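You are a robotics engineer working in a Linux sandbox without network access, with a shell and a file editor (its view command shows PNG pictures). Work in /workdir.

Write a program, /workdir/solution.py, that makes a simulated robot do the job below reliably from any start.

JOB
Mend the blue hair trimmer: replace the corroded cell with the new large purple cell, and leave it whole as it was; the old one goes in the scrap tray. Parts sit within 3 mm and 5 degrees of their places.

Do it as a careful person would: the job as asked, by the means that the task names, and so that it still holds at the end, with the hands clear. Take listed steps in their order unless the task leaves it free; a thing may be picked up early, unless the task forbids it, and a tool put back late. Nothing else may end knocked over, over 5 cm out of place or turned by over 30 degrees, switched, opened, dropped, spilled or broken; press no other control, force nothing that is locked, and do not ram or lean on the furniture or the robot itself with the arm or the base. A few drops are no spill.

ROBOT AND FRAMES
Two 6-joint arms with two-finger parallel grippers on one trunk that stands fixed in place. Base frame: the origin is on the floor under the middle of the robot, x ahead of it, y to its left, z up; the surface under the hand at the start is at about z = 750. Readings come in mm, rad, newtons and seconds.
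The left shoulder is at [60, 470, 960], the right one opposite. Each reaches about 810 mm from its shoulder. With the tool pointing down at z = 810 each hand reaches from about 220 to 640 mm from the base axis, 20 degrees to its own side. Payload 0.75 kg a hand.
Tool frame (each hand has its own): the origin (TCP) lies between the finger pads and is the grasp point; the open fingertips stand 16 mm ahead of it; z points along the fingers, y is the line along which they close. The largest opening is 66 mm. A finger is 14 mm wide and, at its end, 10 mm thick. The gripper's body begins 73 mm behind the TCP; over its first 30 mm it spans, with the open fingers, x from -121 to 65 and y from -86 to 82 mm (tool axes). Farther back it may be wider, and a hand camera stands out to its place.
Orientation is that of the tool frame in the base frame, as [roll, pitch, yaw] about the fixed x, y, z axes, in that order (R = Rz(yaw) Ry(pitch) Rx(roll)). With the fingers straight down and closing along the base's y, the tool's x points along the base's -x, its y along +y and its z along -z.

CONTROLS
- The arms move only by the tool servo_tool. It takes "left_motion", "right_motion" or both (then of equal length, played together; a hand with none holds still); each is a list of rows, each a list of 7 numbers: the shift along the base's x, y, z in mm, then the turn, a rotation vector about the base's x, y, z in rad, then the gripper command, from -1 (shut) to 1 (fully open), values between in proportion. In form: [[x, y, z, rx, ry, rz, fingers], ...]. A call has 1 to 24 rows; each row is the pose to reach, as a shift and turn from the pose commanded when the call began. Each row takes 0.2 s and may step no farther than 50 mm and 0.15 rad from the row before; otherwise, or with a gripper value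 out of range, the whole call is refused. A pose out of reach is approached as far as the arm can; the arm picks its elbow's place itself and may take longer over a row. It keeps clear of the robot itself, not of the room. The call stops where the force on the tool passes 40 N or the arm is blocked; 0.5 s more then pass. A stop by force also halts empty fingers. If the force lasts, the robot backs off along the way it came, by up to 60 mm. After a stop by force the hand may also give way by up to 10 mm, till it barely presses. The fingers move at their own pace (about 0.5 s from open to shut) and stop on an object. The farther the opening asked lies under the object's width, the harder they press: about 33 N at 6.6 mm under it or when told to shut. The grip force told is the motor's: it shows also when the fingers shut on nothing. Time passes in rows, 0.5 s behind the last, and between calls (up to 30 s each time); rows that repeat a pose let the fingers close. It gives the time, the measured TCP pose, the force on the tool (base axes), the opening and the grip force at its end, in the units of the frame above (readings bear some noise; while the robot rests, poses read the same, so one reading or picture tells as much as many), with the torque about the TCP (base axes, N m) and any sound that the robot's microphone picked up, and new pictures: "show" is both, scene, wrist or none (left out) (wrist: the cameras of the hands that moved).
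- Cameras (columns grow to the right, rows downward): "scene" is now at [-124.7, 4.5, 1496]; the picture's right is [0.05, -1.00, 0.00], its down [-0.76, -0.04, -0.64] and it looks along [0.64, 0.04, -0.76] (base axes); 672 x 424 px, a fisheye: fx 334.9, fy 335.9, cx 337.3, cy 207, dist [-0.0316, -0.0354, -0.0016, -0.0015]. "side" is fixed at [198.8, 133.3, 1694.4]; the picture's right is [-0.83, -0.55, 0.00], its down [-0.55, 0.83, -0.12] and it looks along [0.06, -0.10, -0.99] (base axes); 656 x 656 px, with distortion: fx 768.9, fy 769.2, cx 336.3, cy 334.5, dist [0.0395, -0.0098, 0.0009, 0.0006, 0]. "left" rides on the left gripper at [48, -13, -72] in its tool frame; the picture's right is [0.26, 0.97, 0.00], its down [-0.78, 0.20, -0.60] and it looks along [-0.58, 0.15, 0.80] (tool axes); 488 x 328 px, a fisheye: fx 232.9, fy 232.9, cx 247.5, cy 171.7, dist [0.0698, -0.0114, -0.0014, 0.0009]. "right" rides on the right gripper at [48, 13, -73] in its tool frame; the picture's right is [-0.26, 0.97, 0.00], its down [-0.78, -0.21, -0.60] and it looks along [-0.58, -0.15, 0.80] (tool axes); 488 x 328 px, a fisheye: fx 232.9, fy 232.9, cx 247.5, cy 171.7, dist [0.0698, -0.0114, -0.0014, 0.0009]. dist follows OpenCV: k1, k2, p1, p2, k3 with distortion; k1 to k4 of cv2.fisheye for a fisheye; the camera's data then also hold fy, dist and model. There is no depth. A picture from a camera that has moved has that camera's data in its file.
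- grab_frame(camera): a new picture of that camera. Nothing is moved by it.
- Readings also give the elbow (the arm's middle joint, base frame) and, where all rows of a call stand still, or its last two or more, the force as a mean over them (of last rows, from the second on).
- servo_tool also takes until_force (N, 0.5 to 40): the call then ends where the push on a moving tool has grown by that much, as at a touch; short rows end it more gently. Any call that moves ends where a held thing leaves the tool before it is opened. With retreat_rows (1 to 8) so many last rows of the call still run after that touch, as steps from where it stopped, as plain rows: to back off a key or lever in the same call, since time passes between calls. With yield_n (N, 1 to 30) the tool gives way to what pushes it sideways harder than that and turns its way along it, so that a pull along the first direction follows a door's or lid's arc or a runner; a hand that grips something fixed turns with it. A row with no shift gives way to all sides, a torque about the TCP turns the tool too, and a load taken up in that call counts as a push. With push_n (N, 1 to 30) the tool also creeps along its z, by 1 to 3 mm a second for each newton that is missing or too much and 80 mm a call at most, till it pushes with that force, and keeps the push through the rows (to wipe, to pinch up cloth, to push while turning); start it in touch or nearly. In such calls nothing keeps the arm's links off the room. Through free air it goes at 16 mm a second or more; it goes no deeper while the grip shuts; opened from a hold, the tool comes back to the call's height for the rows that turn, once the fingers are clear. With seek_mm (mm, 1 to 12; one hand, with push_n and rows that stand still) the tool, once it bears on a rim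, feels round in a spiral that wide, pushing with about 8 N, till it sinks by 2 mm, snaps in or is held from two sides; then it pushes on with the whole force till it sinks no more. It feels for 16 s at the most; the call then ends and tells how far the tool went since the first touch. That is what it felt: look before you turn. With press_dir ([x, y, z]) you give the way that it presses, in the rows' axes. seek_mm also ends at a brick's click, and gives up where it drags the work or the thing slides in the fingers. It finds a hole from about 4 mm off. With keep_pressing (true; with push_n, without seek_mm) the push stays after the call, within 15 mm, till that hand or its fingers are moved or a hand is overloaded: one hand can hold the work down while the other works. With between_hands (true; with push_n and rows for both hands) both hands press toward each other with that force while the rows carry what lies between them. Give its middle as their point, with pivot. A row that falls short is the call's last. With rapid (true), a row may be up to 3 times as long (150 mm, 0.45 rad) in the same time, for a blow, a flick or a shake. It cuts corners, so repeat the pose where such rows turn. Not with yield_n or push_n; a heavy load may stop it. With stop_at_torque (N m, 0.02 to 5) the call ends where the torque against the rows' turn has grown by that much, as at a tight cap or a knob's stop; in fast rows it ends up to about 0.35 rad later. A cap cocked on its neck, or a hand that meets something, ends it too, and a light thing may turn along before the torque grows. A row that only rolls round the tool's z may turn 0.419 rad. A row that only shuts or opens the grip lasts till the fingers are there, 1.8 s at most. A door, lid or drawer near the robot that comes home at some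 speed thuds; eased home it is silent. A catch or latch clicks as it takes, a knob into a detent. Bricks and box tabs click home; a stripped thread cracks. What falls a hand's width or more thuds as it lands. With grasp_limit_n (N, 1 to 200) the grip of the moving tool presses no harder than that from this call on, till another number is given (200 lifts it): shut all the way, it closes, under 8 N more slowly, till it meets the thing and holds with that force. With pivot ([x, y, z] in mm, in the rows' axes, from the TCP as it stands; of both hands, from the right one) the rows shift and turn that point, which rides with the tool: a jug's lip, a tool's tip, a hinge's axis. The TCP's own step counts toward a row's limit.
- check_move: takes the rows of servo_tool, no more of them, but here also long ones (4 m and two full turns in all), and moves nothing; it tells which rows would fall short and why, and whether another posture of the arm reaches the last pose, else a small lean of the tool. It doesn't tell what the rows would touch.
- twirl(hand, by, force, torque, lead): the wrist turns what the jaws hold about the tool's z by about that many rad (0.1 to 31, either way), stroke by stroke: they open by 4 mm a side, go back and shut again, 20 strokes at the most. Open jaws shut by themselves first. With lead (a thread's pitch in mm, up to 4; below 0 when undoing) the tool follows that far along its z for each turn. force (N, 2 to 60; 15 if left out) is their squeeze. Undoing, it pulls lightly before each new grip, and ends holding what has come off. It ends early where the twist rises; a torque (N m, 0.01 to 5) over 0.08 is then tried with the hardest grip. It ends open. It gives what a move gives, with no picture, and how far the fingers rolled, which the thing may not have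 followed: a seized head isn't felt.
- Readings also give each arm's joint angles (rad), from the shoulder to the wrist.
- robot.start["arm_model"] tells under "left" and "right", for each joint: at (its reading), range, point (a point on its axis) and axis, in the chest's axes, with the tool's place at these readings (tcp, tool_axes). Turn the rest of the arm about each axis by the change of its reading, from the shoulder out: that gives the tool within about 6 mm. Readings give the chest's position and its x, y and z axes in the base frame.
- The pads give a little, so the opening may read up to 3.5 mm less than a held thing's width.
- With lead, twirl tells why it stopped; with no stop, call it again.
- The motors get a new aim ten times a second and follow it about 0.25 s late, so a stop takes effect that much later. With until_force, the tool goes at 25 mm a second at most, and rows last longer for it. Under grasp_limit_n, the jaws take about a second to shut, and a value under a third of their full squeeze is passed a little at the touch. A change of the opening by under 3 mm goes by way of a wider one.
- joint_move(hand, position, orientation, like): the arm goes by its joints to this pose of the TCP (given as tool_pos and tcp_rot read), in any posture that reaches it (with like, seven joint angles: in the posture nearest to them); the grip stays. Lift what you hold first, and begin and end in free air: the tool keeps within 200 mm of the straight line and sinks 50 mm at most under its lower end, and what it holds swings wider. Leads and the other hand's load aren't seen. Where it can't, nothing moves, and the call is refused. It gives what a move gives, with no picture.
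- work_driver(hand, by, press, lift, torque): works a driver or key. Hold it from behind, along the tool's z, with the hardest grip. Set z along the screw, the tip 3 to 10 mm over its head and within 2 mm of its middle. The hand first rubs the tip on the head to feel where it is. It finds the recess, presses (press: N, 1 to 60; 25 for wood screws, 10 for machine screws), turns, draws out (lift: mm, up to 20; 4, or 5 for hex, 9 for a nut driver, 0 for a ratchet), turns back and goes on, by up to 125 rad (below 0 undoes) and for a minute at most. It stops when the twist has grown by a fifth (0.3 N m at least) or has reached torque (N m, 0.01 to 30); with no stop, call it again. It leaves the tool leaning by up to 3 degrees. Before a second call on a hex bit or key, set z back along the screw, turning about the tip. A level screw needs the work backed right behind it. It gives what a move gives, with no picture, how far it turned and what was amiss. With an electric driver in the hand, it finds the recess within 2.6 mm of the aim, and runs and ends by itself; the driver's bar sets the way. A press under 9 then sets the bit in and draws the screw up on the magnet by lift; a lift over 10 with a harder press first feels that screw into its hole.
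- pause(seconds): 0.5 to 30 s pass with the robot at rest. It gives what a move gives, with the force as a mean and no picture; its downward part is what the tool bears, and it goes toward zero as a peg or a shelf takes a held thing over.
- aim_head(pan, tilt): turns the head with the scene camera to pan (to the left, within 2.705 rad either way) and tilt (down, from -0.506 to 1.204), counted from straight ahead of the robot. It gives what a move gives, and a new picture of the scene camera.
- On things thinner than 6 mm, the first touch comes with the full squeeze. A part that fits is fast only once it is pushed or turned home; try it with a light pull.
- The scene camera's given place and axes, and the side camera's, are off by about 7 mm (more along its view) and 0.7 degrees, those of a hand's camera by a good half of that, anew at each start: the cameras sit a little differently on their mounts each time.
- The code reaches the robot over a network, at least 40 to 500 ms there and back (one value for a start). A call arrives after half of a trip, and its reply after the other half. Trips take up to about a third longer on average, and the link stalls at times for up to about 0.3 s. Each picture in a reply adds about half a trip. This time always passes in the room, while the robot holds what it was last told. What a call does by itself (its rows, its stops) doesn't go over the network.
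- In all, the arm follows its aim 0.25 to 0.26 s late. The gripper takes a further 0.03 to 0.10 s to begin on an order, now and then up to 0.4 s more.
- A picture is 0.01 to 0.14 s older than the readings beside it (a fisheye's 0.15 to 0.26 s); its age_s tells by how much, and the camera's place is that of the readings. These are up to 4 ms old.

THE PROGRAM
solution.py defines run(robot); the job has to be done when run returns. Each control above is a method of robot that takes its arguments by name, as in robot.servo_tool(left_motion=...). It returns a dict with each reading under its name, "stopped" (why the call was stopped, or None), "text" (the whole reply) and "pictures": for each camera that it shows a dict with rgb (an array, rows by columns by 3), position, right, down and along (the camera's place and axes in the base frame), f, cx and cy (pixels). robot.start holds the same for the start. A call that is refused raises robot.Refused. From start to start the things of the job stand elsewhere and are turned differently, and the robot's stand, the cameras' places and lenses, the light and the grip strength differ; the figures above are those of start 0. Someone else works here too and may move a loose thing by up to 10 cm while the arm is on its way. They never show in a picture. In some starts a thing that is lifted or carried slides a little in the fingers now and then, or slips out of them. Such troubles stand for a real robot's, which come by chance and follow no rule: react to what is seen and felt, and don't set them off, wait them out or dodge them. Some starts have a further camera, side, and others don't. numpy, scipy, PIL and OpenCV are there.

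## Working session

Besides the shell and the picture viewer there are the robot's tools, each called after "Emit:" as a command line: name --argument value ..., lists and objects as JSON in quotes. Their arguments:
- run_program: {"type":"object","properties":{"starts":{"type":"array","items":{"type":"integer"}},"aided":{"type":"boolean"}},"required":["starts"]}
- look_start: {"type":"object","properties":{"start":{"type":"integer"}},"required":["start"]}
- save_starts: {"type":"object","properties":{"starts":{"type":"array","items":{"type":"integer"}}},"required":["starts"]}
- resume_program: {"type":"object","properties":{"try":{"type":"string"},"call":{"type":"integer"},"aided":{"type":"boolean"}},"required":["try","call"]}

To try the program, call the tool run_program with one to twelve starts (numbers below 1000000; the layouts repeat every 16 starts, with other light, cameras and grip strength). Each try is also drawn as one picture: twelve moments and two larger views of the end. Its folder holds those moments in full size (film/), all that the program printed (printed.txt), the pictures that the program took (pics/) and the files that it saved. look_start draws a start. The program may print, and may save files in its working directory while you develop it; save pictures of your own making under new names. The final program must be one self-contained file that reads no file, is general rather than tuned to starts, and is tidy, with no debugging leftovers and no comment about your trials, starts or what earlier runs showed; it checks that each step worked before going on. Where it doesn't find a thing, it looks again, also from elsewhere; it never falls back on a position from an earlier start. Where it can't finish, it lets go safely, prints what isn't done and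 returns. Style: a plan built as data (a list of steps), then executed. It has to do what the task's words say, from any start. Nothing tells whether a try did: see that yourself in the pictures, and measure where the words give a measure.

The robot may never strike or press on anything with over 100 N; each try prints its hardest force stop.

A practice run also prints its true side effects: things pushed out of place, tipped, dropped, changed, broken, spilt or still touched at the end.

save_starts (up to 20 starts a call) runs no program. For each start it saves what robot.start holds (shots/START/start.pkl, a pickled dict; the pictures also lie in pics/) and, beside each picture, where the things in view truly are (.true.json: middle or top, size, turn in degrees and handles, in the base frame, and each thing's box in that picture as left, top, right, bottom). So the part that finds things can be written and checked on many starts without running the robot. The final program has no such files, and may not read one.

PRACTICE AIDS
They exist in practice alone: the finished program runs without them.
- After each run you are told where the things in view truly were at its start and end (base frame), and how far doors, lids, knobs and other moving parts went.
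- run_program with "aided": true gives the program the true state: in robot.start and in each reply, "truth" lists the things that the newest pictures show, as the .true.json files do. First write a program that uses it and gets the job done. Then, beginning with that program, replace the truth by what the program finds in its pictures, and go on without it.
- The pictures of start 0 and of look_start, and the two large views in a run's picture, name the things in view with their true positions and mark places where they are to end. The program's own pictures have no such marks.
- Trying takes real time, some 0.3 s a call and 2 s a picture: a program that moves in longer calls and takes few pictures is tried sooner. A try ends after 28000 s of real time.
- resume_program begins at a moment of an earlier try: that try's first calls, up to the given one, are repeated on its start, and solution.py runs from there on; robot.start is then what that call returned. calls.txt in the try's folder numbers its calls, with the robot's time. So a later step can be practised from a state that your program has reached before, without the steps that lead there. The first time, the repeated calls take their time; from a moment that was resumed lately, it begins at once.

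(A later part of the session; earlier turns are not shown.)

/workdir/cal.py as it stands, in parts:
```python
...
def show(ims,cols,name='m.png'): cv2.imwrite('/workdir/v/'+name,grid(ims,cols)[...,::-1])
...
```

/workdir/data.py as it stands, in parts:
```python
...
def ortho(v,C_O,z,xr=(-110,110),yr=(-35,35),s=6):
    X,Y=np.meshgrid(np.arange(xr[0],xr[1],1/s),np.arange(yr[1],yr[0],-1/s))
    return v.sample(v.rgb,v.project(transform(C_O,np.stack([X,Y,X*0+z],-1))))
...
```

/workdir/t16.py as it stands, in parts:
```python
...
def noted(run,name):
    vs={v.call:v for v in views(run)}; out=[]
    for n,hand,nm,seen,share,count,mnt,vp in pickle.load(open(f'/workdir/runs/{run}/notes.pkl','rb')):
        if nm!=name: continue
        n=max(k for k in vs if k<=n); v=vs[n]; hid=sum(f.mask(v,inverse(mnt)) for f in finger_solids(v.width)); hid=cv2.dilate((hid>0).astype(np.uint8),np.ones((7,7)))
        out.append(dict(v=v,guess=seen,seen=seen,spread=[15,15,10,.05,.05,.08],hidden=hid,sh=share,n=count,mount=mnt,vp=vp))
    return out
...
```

```bash
cd /workdir && cat shp.py data.py cal.py t14.py t16.py mont.py; python -c "
import pickle
for f in ['par.pkl','par2.pkl','opar.pkl','opar2.pkl']: print(f,{k:round(float(v),2) for k,v in pickle.load(open(f,'rb')).items()})"; ls runs; ls shots/0 shots/0/pics
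```

```text
from cal import *
from scipy.interpolate import CubicSpline
CAMS=pickle.load(open('/workdir/cams.pkl','rb'))
def mount(v):
    c=CAMS[(int(str(v.run).split('start')[-1]),v.hand)]; m=inverse(v.tool)@v.pose
    return pose(m[:3,3]+c[:3],rotation(c[3:]*.001)@m[:3,:3])
def fmask(v):
    s=inverse(mount(v)); m=sum(f.mask(v,s) for f in finger_solids(v.width))
    return cv2.dilate((m>0).astype(np.uint8),np.ones((9,9)))
def plan(wf,x0,x1,r0,r1,inset):
    a=np.linspace(0,math.pi/2,7); pts=[]
    for x,r,s in((x0,r0,-1),(x1,r1,1)):
        if r>0:
            rr=max(r-inset,0.5); cx=x-s*(inset+rr); xs=cx+s*rr*np.cos(a); pts+=list(zip(xs,wf(xs)-inset-rr+rr*np.sin(a)))
        else: pts+=[(x,wf(x)-inset)]
    xs=np.linspace(x0+max(r0,inset)+2,x1-max(r1,inset)-2,14); pts+=list(zip(xs,wf(xs)-inset))
    pts=np.array(pts,float); return np.vstack([pts,pts*(1,-1)])
def block(wf,x0,x1,r0,r1,levels,hf=None):
    out=[]
    for z,i in levels:
        p=plan(wf,x0,x1,r0,r1,i); out.append(np.c_[p,np.full(len(p),z)*(hf(p[:,0]) if hf else 1)])
    return np.vstack(out)
def arc(z0,z1,ry,n=6):
    a=np.linspace(0,math.pi/2,n); return list(zip(z0+(z1-z0)*np.sin(a),ry*(1-np.cos(a))))
def patch(x,y,z,hx,hy,r):
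    a=np.linspace(0,math.pi/2,6); P=[]
    for k,(sx,sy) in enumerate(((1,1),(-1,1),(-1,-1),(1,-1))):
        P+=[(x+sx*(hx-r)+r*np.cos(b+k*math.pi/2),y+sy*(hy-r)+r*np.sin(b+k*math.pi/2),z) for b in a]
    return np.array(P+P[:1])[::-1]
PAR=dict(w0=22,w1=22.8,w2=23,w3=22,w4=20.5,w5=18.5,h0=28,h1=28,h2=28,rty=7,rtz=7,rby=7,rbz=7,rp=8,xt=93.5,xs=-59.5,xn=-88,wn0=20,wn1=21.7,hn0=27,hn1=27.5,rn=8,bx=2,bl=10,bw=6.7,br=6,bz=28.5,vx=-44,vp=4,vl=9,split=11)
def wfun(p): return CubicSpline([-59.5,-30,0,30,60,90],[p['w%d'%i] for i in range(6)])
def closed(p,arg=None):
    wf=wfun(p); hq=np.poly1d(np.polyfit([-59.5,15,90],[p['h0'],p['h1'],p['h2']],2)); hf=lambda x:hq(x)/28
    top=arc(28-p['rtz'],28,p['rty']); bot=arc(p['rbz'],0,p['rby'])
    body=np.vstack([block(wf,p['xs'],p['xt'],0,p['rp'],top,hf),block(wf,p['xs'],p['xt'],0,p['rp'],bot)])
    wn=lambda x:np.interp(x,[-88,-59.5],[p['wn0'],p['wn1']]); hn=lambda x:np.interp(x,[-88,-59.5],[p['hn0'],p['hn1']])/28
    nose=np.vstack([block(wn,p['xn'],p['xs'],p['rn'],0,top,hn),block(wn,p['xn'],p['xs'],p['rn'],0,bot)])
    B=Solid(body,LESS_RED); N=Solid(nose); 
    B.behind=[Solid(nose+(1.5,0,0))]; N.behind=[Solid(body+(-1.5,0,0))]
    a=np.linspace(-0.0,math.pi/2,6); w=wf(p['xs']); h=hq(p['xs'])
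    half=np.c_[np.full(6,p['xs']),w-p['rty']+p['rty']*np.cos(a),h-p['rtz']+p['rtz']*np.sin(a)]; nn=np.c_[0*a,np.cos(a),np.sin(a)]
    seam=Seam(np.vstack([half*(1,-1,1),half[::-1]]),np.vstack([nn*(1,-1,1),nn[::-1]]),LESS_RED)
    button=Seam(patch(p['bx'],0,p['bz'],p['bl'],p['bw'],p['br']),UP,MORE_RED)
    return [B,N,seam,button]
def search(v,F,g,hid,R=18,Y=(-6,-3,0,3,6),top=1):
    P,N,T=edge_points(v,F,g,hid)
    if len(P)<30: return None
    k=T.any(1); P,N,T=P[k][::2],N[k][::2],T[k][::2]; out=[]
    S=np.stack(np.meshgrid(np.arange(-R,R+.1,2),np.arange(-R,R+.1,2),[0]),-1).reshape(-1,3)
    for yaw in np.radians(Y):
        px=v.project(transform(g,(P@rotation(UP*yaw).T)[None]+S[:,None]))
        c=np.clip(((v.sample(v.tone,px+3*N)-v.sample(v.tone,px-3*N))*T).sum(2),-1,2).mean(1)
        out.append((c.max(),g@pose(S[c.argmax()],rotation(UP*yaw))))
    return max(out,key=lambda x:x[0])[1]
def cyl(x0,x1,r,z=0,n=32):
    a=np.linspace(0,2*math.pi,n,endpoint=False); return np.vstack([np.c_[np.full(n,x),r*np.cos(a),z+r*np.sin(a)] for x in(x0,x1)])
def ringseam(x,r,z,tint,sg=1):
    a=np.linspace(0,2*math.pi,33)[::sg]; n=np.c_[0*a,np.cos(a),np.sin(a)]; return Seam(n*r+(x,0,z),n,tint)
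LESS_GREEN=(0.7,-1.5,0.8)
def cell(p,arg=None):
    W=Solid(cyl(p['c0'],p['cb'],p['cr'])); P=Solid(cyl(p['cb'],p['c1'],p['cr']),LESS_GREEN)
    P.behind=[Solid(cyl(p['c0'],p['cb']+1,p['cr']))]; W.behind=[Solid(cyl(p['cb']-1,p['c1'],p['cr']))]
    return [P,W,ringseam(p['cb'],p['cr'],0,(0,-1,0),-1)]
OPAR=dict(rim=12,cx0=20,cx1=84,cxb=34,cz=13,crr=9,m0=-46.5,m1=-10.7,mw=13.8,mz=23.3,mr=9,dw=-0.2,dt=0,p0=-7.5,p1=12.5,pw=14,pz=9,r0=14.5,r1=18,rw=7.5,rz=20,ns=-59.5)
def box(x0,x1,w,z0,z1): return np.array([(x,y,z) for x in(x0,x1) for y in(-w,w) for z in(z0,z1)],float)
def motor(p):
    a=np.linspace(-math.pi/2,math.pi/2,9); yz=np.c_[p['mw']-p['mr']+p['mr']*np.cos(a),p['mz']-p['mr']+p['mr']*np.sin(a)]; yz=np.vstack([yz,yz*(-1,1)])
    return np.vstack([np.c_[np.full(len(yz),x),yz] for x in(p['m0'],p['m1'])])
def opened(p,arg=True):
    wf0=wfun(p); wf=lambda x:wf0(x)+p['dw']; top=arc(26-p['rtz'],26,p['rty']); bot=arc(p['rbz'],0,p['rby'])
    body=block(wf,p['xs'],p['xt']+p['dt'],0,p['rp'],bot+[(p['rim'],0)])
    wn=lambda x:np.interp(x,[-88,-59.5],[p['wn0'],p['wn1']])
    nose=block(wn,p['xn'],p['ns'],p['rn'],0,top+bot)
    M=Solid(motor(p),(1/3,)*3); B=Solid(body,DARKER); N=Solid(nose); C=Solid(cyl(p['cx0'],p['cx1'],p['crr'],p['cz']),(0.6,0,0.3))
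    RP=Solid(box(p['r0'],p['r1'],p['rw'],8,p['rz']),(1.0,-0.5,-0.5)); inner=[C] if arg else []
    PB=Seam(patch((p['p0']+p['p1'])/2,0,p['pz'],(p['p1']-p['p0'])/2,p['pw'],0.5),UP,(-0.5,0,1.0),[M,RP]+inner)
    B.behind=[Solid(nose+(1.5,0,0)),M]+inner; N.behind=[Solid(body+(-1.5,0,0)),M]; M.behind=[N]; RP.behind=[M]+inner
    xs=p['ns']; seam=Solid(nose,(1/3,)*3); seam.behind=[M]; seam.within=Solid(body*(1,0.85,1))
    return [B,N,M,RP,PB]+([C,ringseam(p['cxb'],p['crr'],p['cz'],(0.5,-1.5,0.5),-1)] if arg else [])
def closed2(p,arg=None):
    p={**p,'rtz':p['rty'],'rbz':p['rby']}
    F=closed(p); wf=wfun(p); xs=np.linspace(-58,84,15)
    for s in(1,-1):
        F.append(Seam(np.c_[xs,s*wf(xs),xs*0+p['split']][::s],(0,s,0),(-0.3,0,1.0)))
    return F
def noted(run,name):
    vs={v.call:v for v in views(run)}; out=[]
    for n,hand,nm,seen,share,count,mnt,vp in pickle.load(open(f'/workdir/runs/{run}/notes.pkl','rb')):
        if nm!=name: continue
        n=max(k for k in vs if k<=n); v=vs[n]; hid=sum(f.mask(v,inverse(mnt)) for f in finger_solids(v.width)); hid=cv2.dilate((hid>0).astype(np.uint8),np.ones((7,7)))
        out.append(dict(v=v,guess=seen,seen=seen,spread=[15,15,10,.05,.05,.08],hidden=hid,sh=share,n=count,mount=mnt,vp=vp))
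    return out
def load_par():
    p=pickle.load(open('/workdir/par2.pkl','rb')); q=pickle.load(open('/workdir/opar2.pkl','rb')) if os.path.exists('/workdir/opar2.pkl') else {}
    return {**OPAR,**p,'rtz':p['rty'],'rbz':p['rby'],**{k:q[k] for k in OPAR if k in q}}
def coverf(p,arg=None):
    wf=wfun(p); body=block(wf,p['xs'],p['xt'],0,p['rp'],arc(p['h1']-p['rty'],p['h1'],p['rty'])+[(p['split'],0)])
    return [Solid(body,LESS_RED),Seam(patch(p['bx'],0,p['bz'],p['bl'],p['bw'],p['br']),UP,MORE_RED)]
TIP=(3.7,0,16.4)
def tipped(p,hd,lean):
    G=tool_pose((0,0,0),hd,lean); return shifted(G,np.array(p,float)-transform(G,TIP))
def survey(a,T,poses):
    for hd,ln,p in poses:
        P=T.pose@tool_pose(p,hd,ln)
        if a.margin(P)>0.03: a.swing(P); a.locate(T)
from dev import *
def views(run,hands=('left','right')):
    st,log=pickle.load(open(f'/workdir/runs/{run}/log.pkl','rb')); out=[]; last=st; tr={}
    for i,(f,k,r) in enumerate([('start',{},st)]+log):
        if 't' in r: last=r
        for t in r.get('truth') or []:
            if 'centre' in t: tr[t['name']]=t
        for c,p in (r.get('pictures') or {}).items():
            if c in hands:
                v=View(p); v.hand=c; v.call=i; v.run=run; v.truth=dict(tr); v.start=st; v.pic=p
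                if c in('left','right'):
                    v.tool=pose(last[c+'_tool_pos'],Rotation.from_euler('xyz',last[c+'_tcp_rot']).as_matrix()); v.width=last[c+'_width']; v.reply=last
                out.append(v)
    return out
def tpose(v,name='large trimmer shell',z=750):
    t=v.truth[name]; return flat_pose(*t['centre'][:2],np.radians(t['yaw']),z)
def ortho(v,C_O,z,xr=(-110,110),yr=(-35,35),s=6):
    X,Y=np.meshgrid(np.arange(xr[0],xr[1],1/s),np.arange(yr[1],yr[0],-1/s))
    return v.sample(v.rgb,v.project(transform(C_O,np.stack([X,Y,X*0+z],-1))))
def save(name,im,gamma=0.7): cv2.imwrite('/workdir/v/'+name,(255*(np.clip(im,0,255)/255)**gamma).astype(np.uint8)[...,::-1])
def grid(ims,cols):
    ims=list(ims)
    while len(ims)%cols: ims.append(ims[0]*0)
    return np.vstack([np.hstack(ims[i:i+cols]) for i in range(0,len(ims),cols)])
from data import *
from scipy.spatial import cKDTree
def show(ims,cols,name='m.png'): cv2.imwrite('/workdir/v/'+name,grid(ims,cols)[...,::-1])
def calibrate(build,par,free,items,iters=6,reach=3,parsd=3.0,verbose=True):
    """items: dicts v, seen, guess, spread, hidden, arg.  build(par,arg)->features"""
    par=dict(par); par0=dict(par)
    for it in range(iters):
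        H=np.diag([1/parsd**2]*len(free)); g=np.array([(par0[k]-par[k])/parsd**2 for k in free]); tot=[]; cache={}
        def B(k,arg):
            key=(k,arg)
            if key not in cache: cache[key]=build({**par,**({k:par[k]+0.15} if k else {})},arg)
            return cache[key]
        for I in items:
            v=I['v']; F=B(None,I.get('arg')); seen=I['seen']; Js=[];Jp=[];R=[];W=[]
            for fi,f in enumerate(F):
                P,N,T=edge_points(v,[f],seen,I['hidden'])
                if len(P)<2: continue
                px=v.project(transform(seen,P)); o,w=match_edges(v,px,N,T,reach)
                sl=np.stack([((v.project(transform(seen,P+0.1*a))-px)*N).sum(1) for a in np.eye(3)],1)/0.1
                Jp.append(np.hstack([sl,np.cross(P,sl)])); R.append(o); W.append(w/(1+(o/(0.3*reach))**2)**2)
                def dist(f2):
                    c=v.project(transform(seen,f2.curve(seen)[0])); t=unit(np.gradient(c,axis=0))@np.array([[0,1],[-1,0]]); j=cKDTree(c).query(px)[1]
                    return ((c[j]-px)*t[j]).sum(1)
                d0=dist(f); J=np.zeros((len(P),len(free)))
                for ki,k in enumerate(free):
                    f2=B(k,I.get('arg'))[fi]
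                    if f2.points.shape!=f.points.shape or not np.allclose(f2.points,f.points): J[:,ki]=np.clip((dist(f2)-d0)/0.15,-8,8)
                Js.append(J)
            if not R: I['S']=None; continue
            Js=np.vstack(Js);Jp=np.vstack(Jp);R=np.concatenate(R);W=np.concatenate(W)
            K=np.diag(1/np.array(I['spread'],float)**2); A=Jp.T*W@Jp+K; Bm=Jp.T*W@Js; b=Jp.T*W@R+K@difference(np.eye(4),inverse(seen)@I['guess'])
            Ai=np.linalg.inv(A); H+=Js.T*W@Js-Bm.T@Ai@Bm; g+=Js.T*W@R-Bm.T@Ai@b; I['S']=(Ai,Bm,b); tot.append((np.sum(W*R*R),W.sum(),len(W)))
        d=np.linalg.solve(H,g); sd=np.sqrt(np.diag(np.linalg.inv(H)))
        for k,x in zip(free,d): par[k]+=x
        for I in items:
            if I['S']: Ai,Bm,b=I['S']; I['seen']=I['seen']@moved(np.eye(4),Ai@(b-Bm@d))
        t=np.sum(tot,0)
        if verbose and it in(0,iters-1): print(it,'rms %.3f  wsum %.3f'%(np.sqrt(t[0]/t[1]),t[1]/t[2]),'step',np.abs(d).max().round(2))
    if verbose: print(' '.join(f'{k}={par[k]:.2f}({s:.2f})' for k,s in zip(free,sd)))
    return par
def startviews(i,hands=('left','right')):
    st=pickle.load(open(f'/workdir/shots/{i}/start.pkl','rb')); out=[]
    for c in hands:
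        if c not in st['pictures']: continue
        v=View(st['pictures'][c]); v.hand=c; v.run=i; v.call=0; v.start=st
        if c in('left','right'):
            v.tool=pose(st[c+'_tool_pos'],Rotation.from_euler('xyz',st[c+'_tcp_rot']).as_matrix()); v.width=st[c+'_width']
        out.append(v)
    return out
from shp import *
def orth(v,z=755,s=2.0):
    Y,X=np.meshgrid(np.arange(560,-620,-s),np.arange(700,160,-s))
    return v.sample(v.rgb,v.project(transform(inverse(v.pose),np.stack([X,Y,X*0+z],-1))))
if __name__=='__main__':
    ims=[]
    for r in ('024_start19','025_start20','012_start6','012_start2','011_start14','012_start9'):
        v=views(r,('scene',))[-1]; ims.append(cv2.resize(orth(v),None,fx=1.5,fy=1.5).astype(np.uint8))
    show(ims,2)
from shp import *
par=load_par(); par.update(m0=-47,m1=-11.4,mw=13.1,mz=23,cz=13)
def noted(run,name):
    vs={v.call:v for v in views(run)}; out=[]
    for n,hand,nm,seen,share,count,mnt,vp in pickle.load(open(f'/workdir/runs/{run}/notes.pkl','rb')):
        if nm!=name: continue
        n=max(k for k in vs if k<=n); v=vs[n]; hid=sum(f.mask(v,inverse(mnt)) for f in finger_solids(v.width)); hid=cv2.dilate((hid>0).astype(np.uint8),np.ones((7,7)))
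        out.append(dict(v=v,guess=seen,seen=seen,spread=[15,15,10,.05,.05,.08],hidden=hid,sh=share,n=count,mount=mnt,vp=vp))
    return out
if __name__=='__main__':
    ims=[]
    for I,arg in [(I,False) for I in noted('021_start13','empty')[:4]]+[(I,True) for I in noted('016_start13','open')[:2]]:
        v=I['v']; im=overlay(v,opened(par,arg),I['seen'],I['hidden'],s=3,gamma=0.5); ims.append(im[:780,400:1000])
    show(ims,3)
import sys,cv2,numpy as np,glob,os
def mont(fs,out,cols=3,scale=1.0):
    ims=[]
    for f in fs:
        im=cv2.imread(f); im=cv2.resize(im,None,fx=scale,fy=scale,interpolation=cv2.INTER_CUBIC if scale>1 else cv2.INTER_AREA)
        cv2.putText(im,'/'.join(f.split('/')[-3::2]),(5,16),0,0.5,(0,255,0),1); ims.append(im)
    H=max(i.shape[0] for i in ims); W=max(i.shape[1] for i in ims)
    ims=[cv2.copyMakeBorder(i,0,H-i.shape[0],0,W-i.shape[1],0) for i in ims]
    while len(ims)%cols: ims.append(ims[0]*0)
    cv2.imwrite(out,np.vstack([np.hstack(ims[i:i+cols]) for i in range(0,len(ims),cols)]))
if __name__=='__main__': mont(sys.argv[3:],'v/m.png',int(sys.argv[1]),float(sys.argv[2]))
par.pkl {'w0': 21.32, 'w1': 22.57, 'w2': 22.37, 'w3': 22.19, 'w4': 21.06, 'w5': 19.14, 'h0': 26.92, 'h1': 27.79, 'h2': 28.18, 'rty': 3.53, 'rtz': 4.36, 'rby': 6.85, 'rbz': 6.88, 'rp': 7.9, 'xt': 93.5, 'xs': -59.5, 'xn': -88.84, 'wn0': 19.13, 'wn1': 21.73, 'hn0': 25.78, 'hn1': 26.13, 'rn': 8.17, 'bx': 2.54, 'bl': 10.09, 'bw': 6.58, 'br': 6.16, 'bz': 30.2, 'vx': -44.0, 'vp': 4.0, 'vl': 9.0, 'split': 11.0}
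par2.pkl {'w0': 21.2, 'w1': 22.57, 'w2': 22.36, 'w3': 22.25, 'w4': 21.1, 'w5': 19.2, 'h0': 27.0, 'h1': 27.0, 'h2': 27.0, 'rty': 4.0, 'rtz': 4.36, 'rby': 5.0, 'rbz': 6.88, 'rp': 7.92, 'xt': 93.5, 'xs': -59.5, 'xn': -90.48, 'wn0': 19.29, 'wn1': 21.74, 'hn0': 26.0, 'hn1': 26.0, 'rn': 8.22, 'bx': 2.59, 'bl': 10.17, 'bw': 6.64, 'br': 6.29, 'bz': 29.23, 'vx': -44.0, 'vp': 4.0, 'vl': 9.0, 'split': 11.69}
opar.pkl {'w0': 21.32, 'w1': 22.57, 'w2': 22.37, 'w3': 22.19, 'w4': 21.06, 'w5': 19.14, 'h0': 26.92, 'h1': 27.79, 'h2': 28.18, 'rty': 3.53, 'rtz': 4.36, 'rby': 6.85, 'rbz': 6.88, 'rp': 7.9, 'xt': 93.5, 'xs': -59.5, 'xn': -88.84, 'wn0': 19.13, 'wn1': 21.73, 'hn0': 25.78, 'hn1': 26.13, 'rn': 8.17, 'bx': 2.54, 'bl': 10.09, 'bw': 6.58, 'br': 6.16, 'bz': 30.2, 'vx': -44.0, 'vp': 4.0, 'vl': 9.0, 'split': 12.63, 'cx': 51.07, 'cz': 16.73, 'm0': -47.04, 'm1': -11.4, 'mw': 13.13, 'mz': 26.56, 'mr': 8.56, 'dw': -0.36}
opar2.pkl {'rim': 11.41, 'cx0': 20.36, 'cx1': 84.52, 'cxb': 34.05, 'cz': 12.38, 'crr': 9.44, 'm0': -46.23, 'm1': -10.53, 'mw': 14.36, 'mz': 22.41, 'mr': 10.22, 'dw': -0.03, 'dt': -0.07, 'p0': -7.86, 'p1': 12.72, 'pw': 14.49, 'pz': 8.76, 'r0': 14.97, 'r1': 18.1, 'rw': 7.58, 'rz': 18.0, 'ns': -59.5, 'w0': 21.2, 'w1': 22.57, 'w2': 22.36, 'w3': 22.25, 'w4': 21.1, 'w5': 19.2, 'h0': 27.0, 'h1': 27.0, 'h2': 27.0, 'rty': 4.0, 'rtz': 4.0, 'rby': 5.0, 'rbz': 5.0, 'rp': 7.92, 'xt': 93.5, 'xs': -59.5, 'xn': -90.48, 'wn0': 19.29, 'wn1': 21.74, 'hn0': 26.0, 'hn1': 26.0, 'rn': 8.22, 'bx': 2.59, 'bl': 10.17, 'bw': 6.64, 'br': 6.29, 'bz': 29.23, 'vx': -44.0, 'vp': 4.0, 'vl': 9.0, 'split': 11.69}
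002_start0
003_start0
004_start1
005_start4
006_start4
007_start4
008_start13
009_start13
010_start13
010_start4
011_start14
011_start3
012_start1
012_start10
012_start2
012_start5
012_start6
012_start7
012_start8
012_start9
013_start13
014_start13
015_start13
016_start13
017_start13
018_start13
019_start13
020_start13
021_start13
022_start13
023_start13
024_start19
025_start20
shots/0:
pics
start.pkl

shots/0/pics:
000_left.json
000_left.png
000_left.true.json
000_right.json
000_right.png
000_right.true.json
000_scene.json
000_scene.png
000_scene.true.json
000_side.json
000_side.png
000_side.true.json
```

View /workdir/start0/pics/000_scene.png

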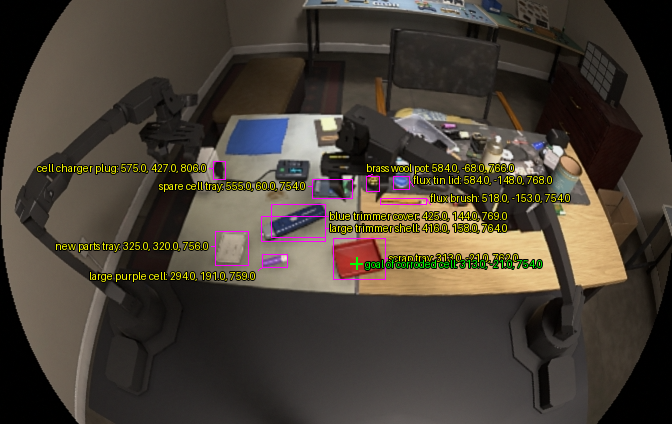

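```bash
cd /workdir && python t14.py && cat shots/0/pics/000_scene.true.json | head -c 3000; ls runs/023_start13; cat runs/023_start13/out.txt | head -40
```

```text
{"time_s": 0.0, "things": [{"name": "large trimmer shell", "centre": [416.0, 158.0, 764.0], "size": [188.0, 46.0, 28.0], "yaw": -58.0, "tilt": 0, "foot_top_z": [750.0, 778.0], "box": [261, 216, 325, 241]}, {"name": "large purple cell", "centre": [294.0, 191.0, 759.0], "size": [65.0, 18.0, 18.0], "yaw": 111.0, "tilt": 0, "foot_top_z": [750.0, 768.0], "box": [262, 254, 287, 267]}, {"name": "blue trimmer cover", "centre": [425.0, 144.0, 769.0], "size": [153.0, 46.0, 19.0], "yaw": -58.0, "tilt": 0, "foot_top_z": [760.0, 779.0], "box": [271, 204, 325, 237]}, {"name": "scrap tray", "top": [313.0, -21.0, 754.0], "size": [106.0, 82.0], "yaw": 107.0}, {"name": "scrap tray", "centre": [313.0, -21.0, 762.0], "size": [116.0, 92.0, 24.0], "yaw": 107.0, "tilt": 0, "foot_top_z": [750.0, 774.0], "box": [333, 238, 385, 279]}, {"name": "battery cell", "centre": [555.0, 20.0, 759.0], "size": [44.0, 14.0, 14.0], "yaw": 180.0, "tilt": 15, "foot_top_z": [750.0, 767.0]}, {"name": "new parts tray", "centre": [325.0, 320.0, 756.0], "size": [70.0, 96.0, 12.0], "yaw": -90.0, "tilt": 0, "foot_top_z": [750.0, 762.0], "box": [215, 231, 248, 265]}, {"name": "battery cell", "centre": [555.0, 62.0, 759.0], "size": [44.0, 14.0, 14.0], "yaw": 180.0, "tilt": 15, "foot_top_z": [750.0, 767.0]}, {"name": "flux brush", "centre": [518.0, -153.0, 754.0], "size": [136.0, 12.0, 8.0], "yaw": -92.0, "tilt": 0, "foot_top_z": [750.0, 758.0], "box": [380, 198, 426, 204]}, {"name": "spare cell tray", "centre": [555.0, 60.0, 754.0], "size": [116.0, 68.0, 9.0], "yaw": 90.0, "tilt": 0, "foot_top_z": [750.0, 759.0], "box": [312, 179, 352, 198]}, {"name": "brass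 wool pot", "centre": [584.0, -68.0, 766.0], "size": [54.0, 53.0, 26.0], "yaw": 90.0, "tilt": 0, "foot_top_z": [753.0, 779.0], "box": [366, 176, 379, 191]}, {"name": "battery cell", "centre": [555.0, 104.0, 759.0], "size": [44.0, 14.0, 14.0], "yaw": 180.0, "tilt": 15, "foot_top_z": [750.0, 767.0]}, {"name": "cell charger plug", "centre": [575.0, 427.0, 806.0], "size": [36.0, 40.0, 43.0], "yaw": 0.0, "tilt": 90, "foot_top_z": [786.0, 826.0], "box": [213, 161, 225, 179]}, {"name": "flux tin lid", "centre": [584.0, -148.0, 768.0], "size": [51.0, 51.0, 7.0], "yaw": 90.0, "tilt": 0, "foot_top_z": [765.0, 772.0], "box": [393, 176, 409, 189]}, {"name": "flux tin", "centre": [584.0, -148.0, 761.0], "size": [48.0, 48.0, 17.0], "yaw": 90.0, "tilt": 0, "foot_top_z": [753.0, 770.0]}, {"name": "soldering iron button", "centre": [654.0, -118.0, 794.0], "handles": [[654.0, -118.0, 795.0]], "moves": "slides", "axis": [0.0, 0.0, -1.0], "now": -0.0, "shut_open": [0.0, 1.0]}]}calls.txt
ck_a.pkl
ck_b.pkl
film
film.png
log.pkl
notes.pkl
out.txt
ov
pics
printed.txt
solution.py
[1]  r t=212.9 p=[394.6 -68.4 770.2] e=[0.1 0.  0. ] [0. 0. 0.] F=[-1.8 -1.3  8.4] T=0.25 w=16.4
[2]  r t=214.3 p=[394.1 -68.9 767.9] e=[-0.4 -0.5 -2.3] [-0.2  0.2 -0. ] F=[-0.2 -0.4  3.8] T=0.09 w=19.4
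[3]  r t=216.1 p=[394.4 -68.6 788.1] e=[ -6.6  -6.6 -22.2] [-1.9  2.1 -0.2] F=[-1.  -0.3 -2.9] T=0.16 w=19.9
[6] see r loaded 0.72/181 at [390.2 -16.7 747.1] -87.1 d=[ 3.   3.8 -2.9] [ 1.6  0.1 -2.7] err=[-3.2  0.1 -7.1] [ 2.7 -1.9  1.4]
[8] see r cover 0.99/145 at [ 375.2 -400.7  738.4] -81.1 d=[-5.9  0.  -1.9] [ 1.8  0.5 -0.9] err=[-3.7 -0.2 -2.8] [ 1.3 -1.9  1.7]
[10] see r cover 0.26/48 at [ 363.7 -403.9  739.7] -87.0 d=[-16.5  -2.8  -0.6] [ 0.1  0.1 -6.7] err=[ 0.6  2.1 -0.4] [-0.1 -2.4  2.5]
[12] see r cover 0.99/150 at [ 359.8 -497.2  740.3] -80.4 d=[2.8 6.1 0. ] [ 0.2  0.  -0.4] err=[ 0.6  2.1 -0.4] [-0.1 -2.4  2.5]
[14] see r cover 0.96/185 at [ 358.8 -500.7  741. ] -80.3 d=[-0.3 -1.8  0.7] [ 0.3 -0.3 -0. ] err=[-0.1  0.7 -0.4] [-0.2 -2.4  2.6]
[18] at cover r t=237.7 p=[ 361.3 -512.7  770.6] e=[-0.  -0.3 -0.3] [ 0.2 -0.2  0.1] F=[ 0.4  0.4 -0.9] T=0.09 w=66.0
[19] grip r t=239.3 p=[ 360.9 -512.6  770.5] e=[-0.4 -0.2 -0.4] [ 0.1 -0.  -0.2] F=[ 0.5 -0.5  0.3] T=0.11 w=44.6
[21] see r cover 0.93/173 at [ 361.9 -499.1  805.4] -80.1 d=[ 2.9  0.1 65.1] [-0.1 -1.1  0.1] err=[ 0.4  2.3 -1. ] [-0.5 -2.1  2.6]
[ 0.5  0.2 -1.4 -0.   0.  -0. ]
[23] see r loaded 0.78/104 at [394.7 -19.8 751.4] -86.6 d=[ 2.8 -1.2  1.4] [ 1.1  0.1 -0.4] err=[ 0.4  2.3 -1. ] [-0.5 -2.1  2.6]
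[25] see r loaded 0.43/90 at [391.2 -18.7 752.3] -85.5 d=[-1.3  0.3  2.3] [0.7 0.  0.8] err=[-1.4  3.5 -2.3] [-0.9 -2.   3.1]
[27] see r loaded 0.16/47 at [387.1 -33.6 753.6] -90.4 d=[ -5.5 -14.6   3.6] [-0.4 -0.  -4.1] err=[-1.4  3.5 -2.3] [-0.9 -2.   3.1]
CHECKPOINT a log 33 t 261.2
[34] ins 15 [ 1.1  1.5 14.1] r t=262.6 p=[394.8 -33.4 793.2] e=[ 1.4 -1.1 14. ] [ 0.1 -0.1 -0.2] F=[-2.1 -2.6  0.1] T=0.19 w=44.6
[35] ins 10 [1.1 1.3 8.1] r t=264.1 p=[394.7 -33.3 787.3] e=[ 1.3 -1.   8.1] [ 0.  -0.  -0.2] F=[-3.  -4.1  1.7] T=0.13 w=44.6
[36] ins 7 [0.9 0.8 5.7] r t=265.4 p=[394.2 -33.1 784.9] e=[ 0.8 -0.8  5.7] [-0.1  0.  -0.2] F=[-3.1 -2.1  0.9] T=0.13 w=44.6
[37] ins 4 [-1.1 -0.1  3. ] r t=266.6 p=[393.2 -31.2 782.2] e=[-0.2  1.1  3. ] [ 0.   0.1 -0.2] F=[-3.3 -2.8  2.5] T=0.22 w=44.6
[38] ins 1 [-1.7  0.4  1.7] r t=267.8 p=[393.5 -30.8 780.8] e=[0.1 1.5 1.6] [ 0.4 -0.2 -0.2] F=[1.1 2.1 3.4] T=0.34 w=44.6 heard: snap
[43] see r closed 0.99/175 at [392.1 -18.4 749.8] -86.3 d=[-0.5  0.6 -0.2] [-1.2 -0.1  0. ] err=[-1.4  3.5 -2.3] [-0.9 -2.   3.1]
CHECKPOINT b log 43 t 272.7
```

View /workdir/v/m.png

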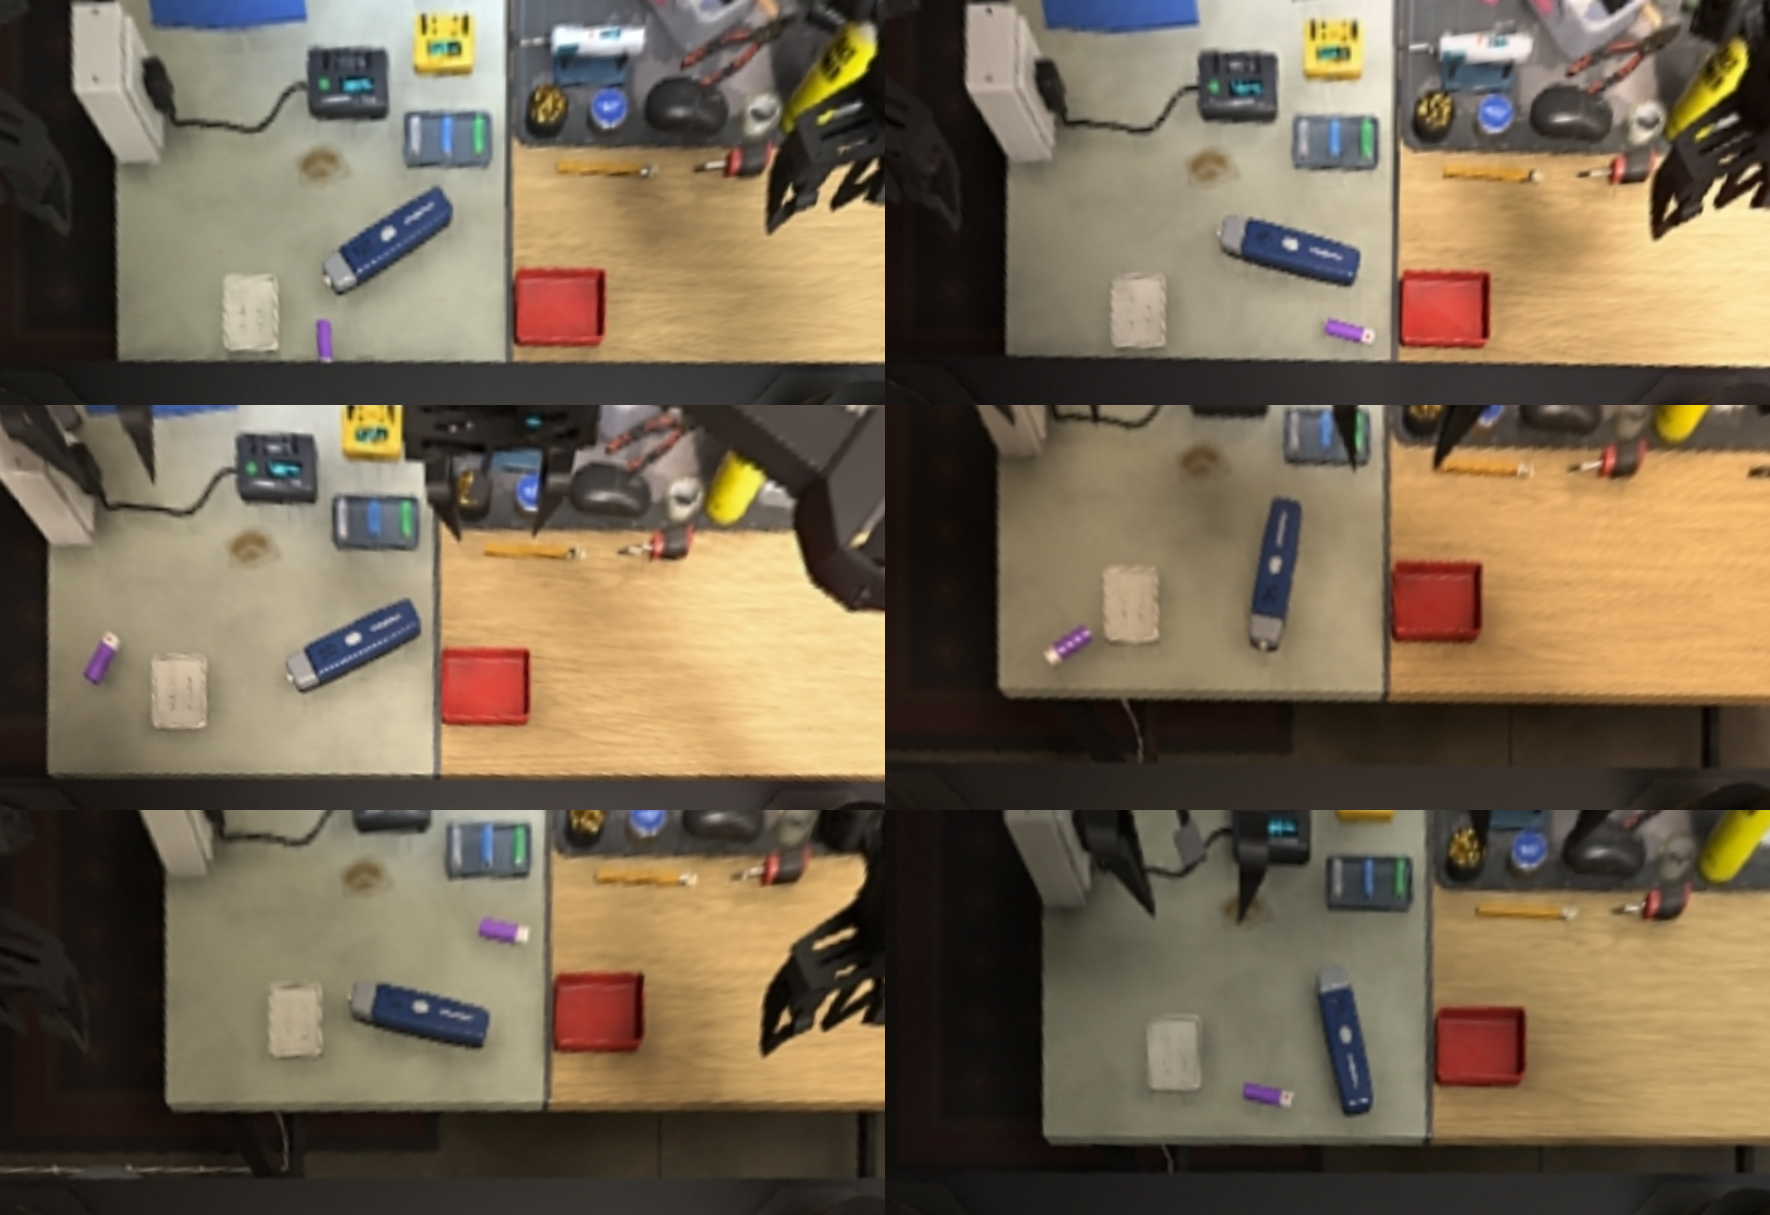

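```bash
cd /workdir && cat > t17.py <<'E'
from t16 import *
ims=[]
its=noted('021_start13','empty')
print([(I['v'].call,round(I['sh'],2)) for I in its])
for I in its[:3]+noted('016_start13','open')[:1]:
    v=I['v']
    for z in (11.4,):
        o=ortho(v,I['seen'],z,s=6); o=(255*(np.clip(o,0,255)/255)**0.45).astype(np.uint8).copy()
        for x in range(-100,101,20): o[:8,(x+110)*6]=(255,255,0)
        for y in range(-20,21,10): o[(35-y)*6,:8]=(255,255,0)
        ims.append(o[30:-30] if 0 else o)
show(ims,1)
E
python t17.py
```

```text
[(15, 0.81), (17, 0.71), (19, 0.8), (21, 0.74), (23, 0.77), (25, 0.7), (27, 0.84), (29, 0.83), (43, 0.77), (45, 0.74)]
```

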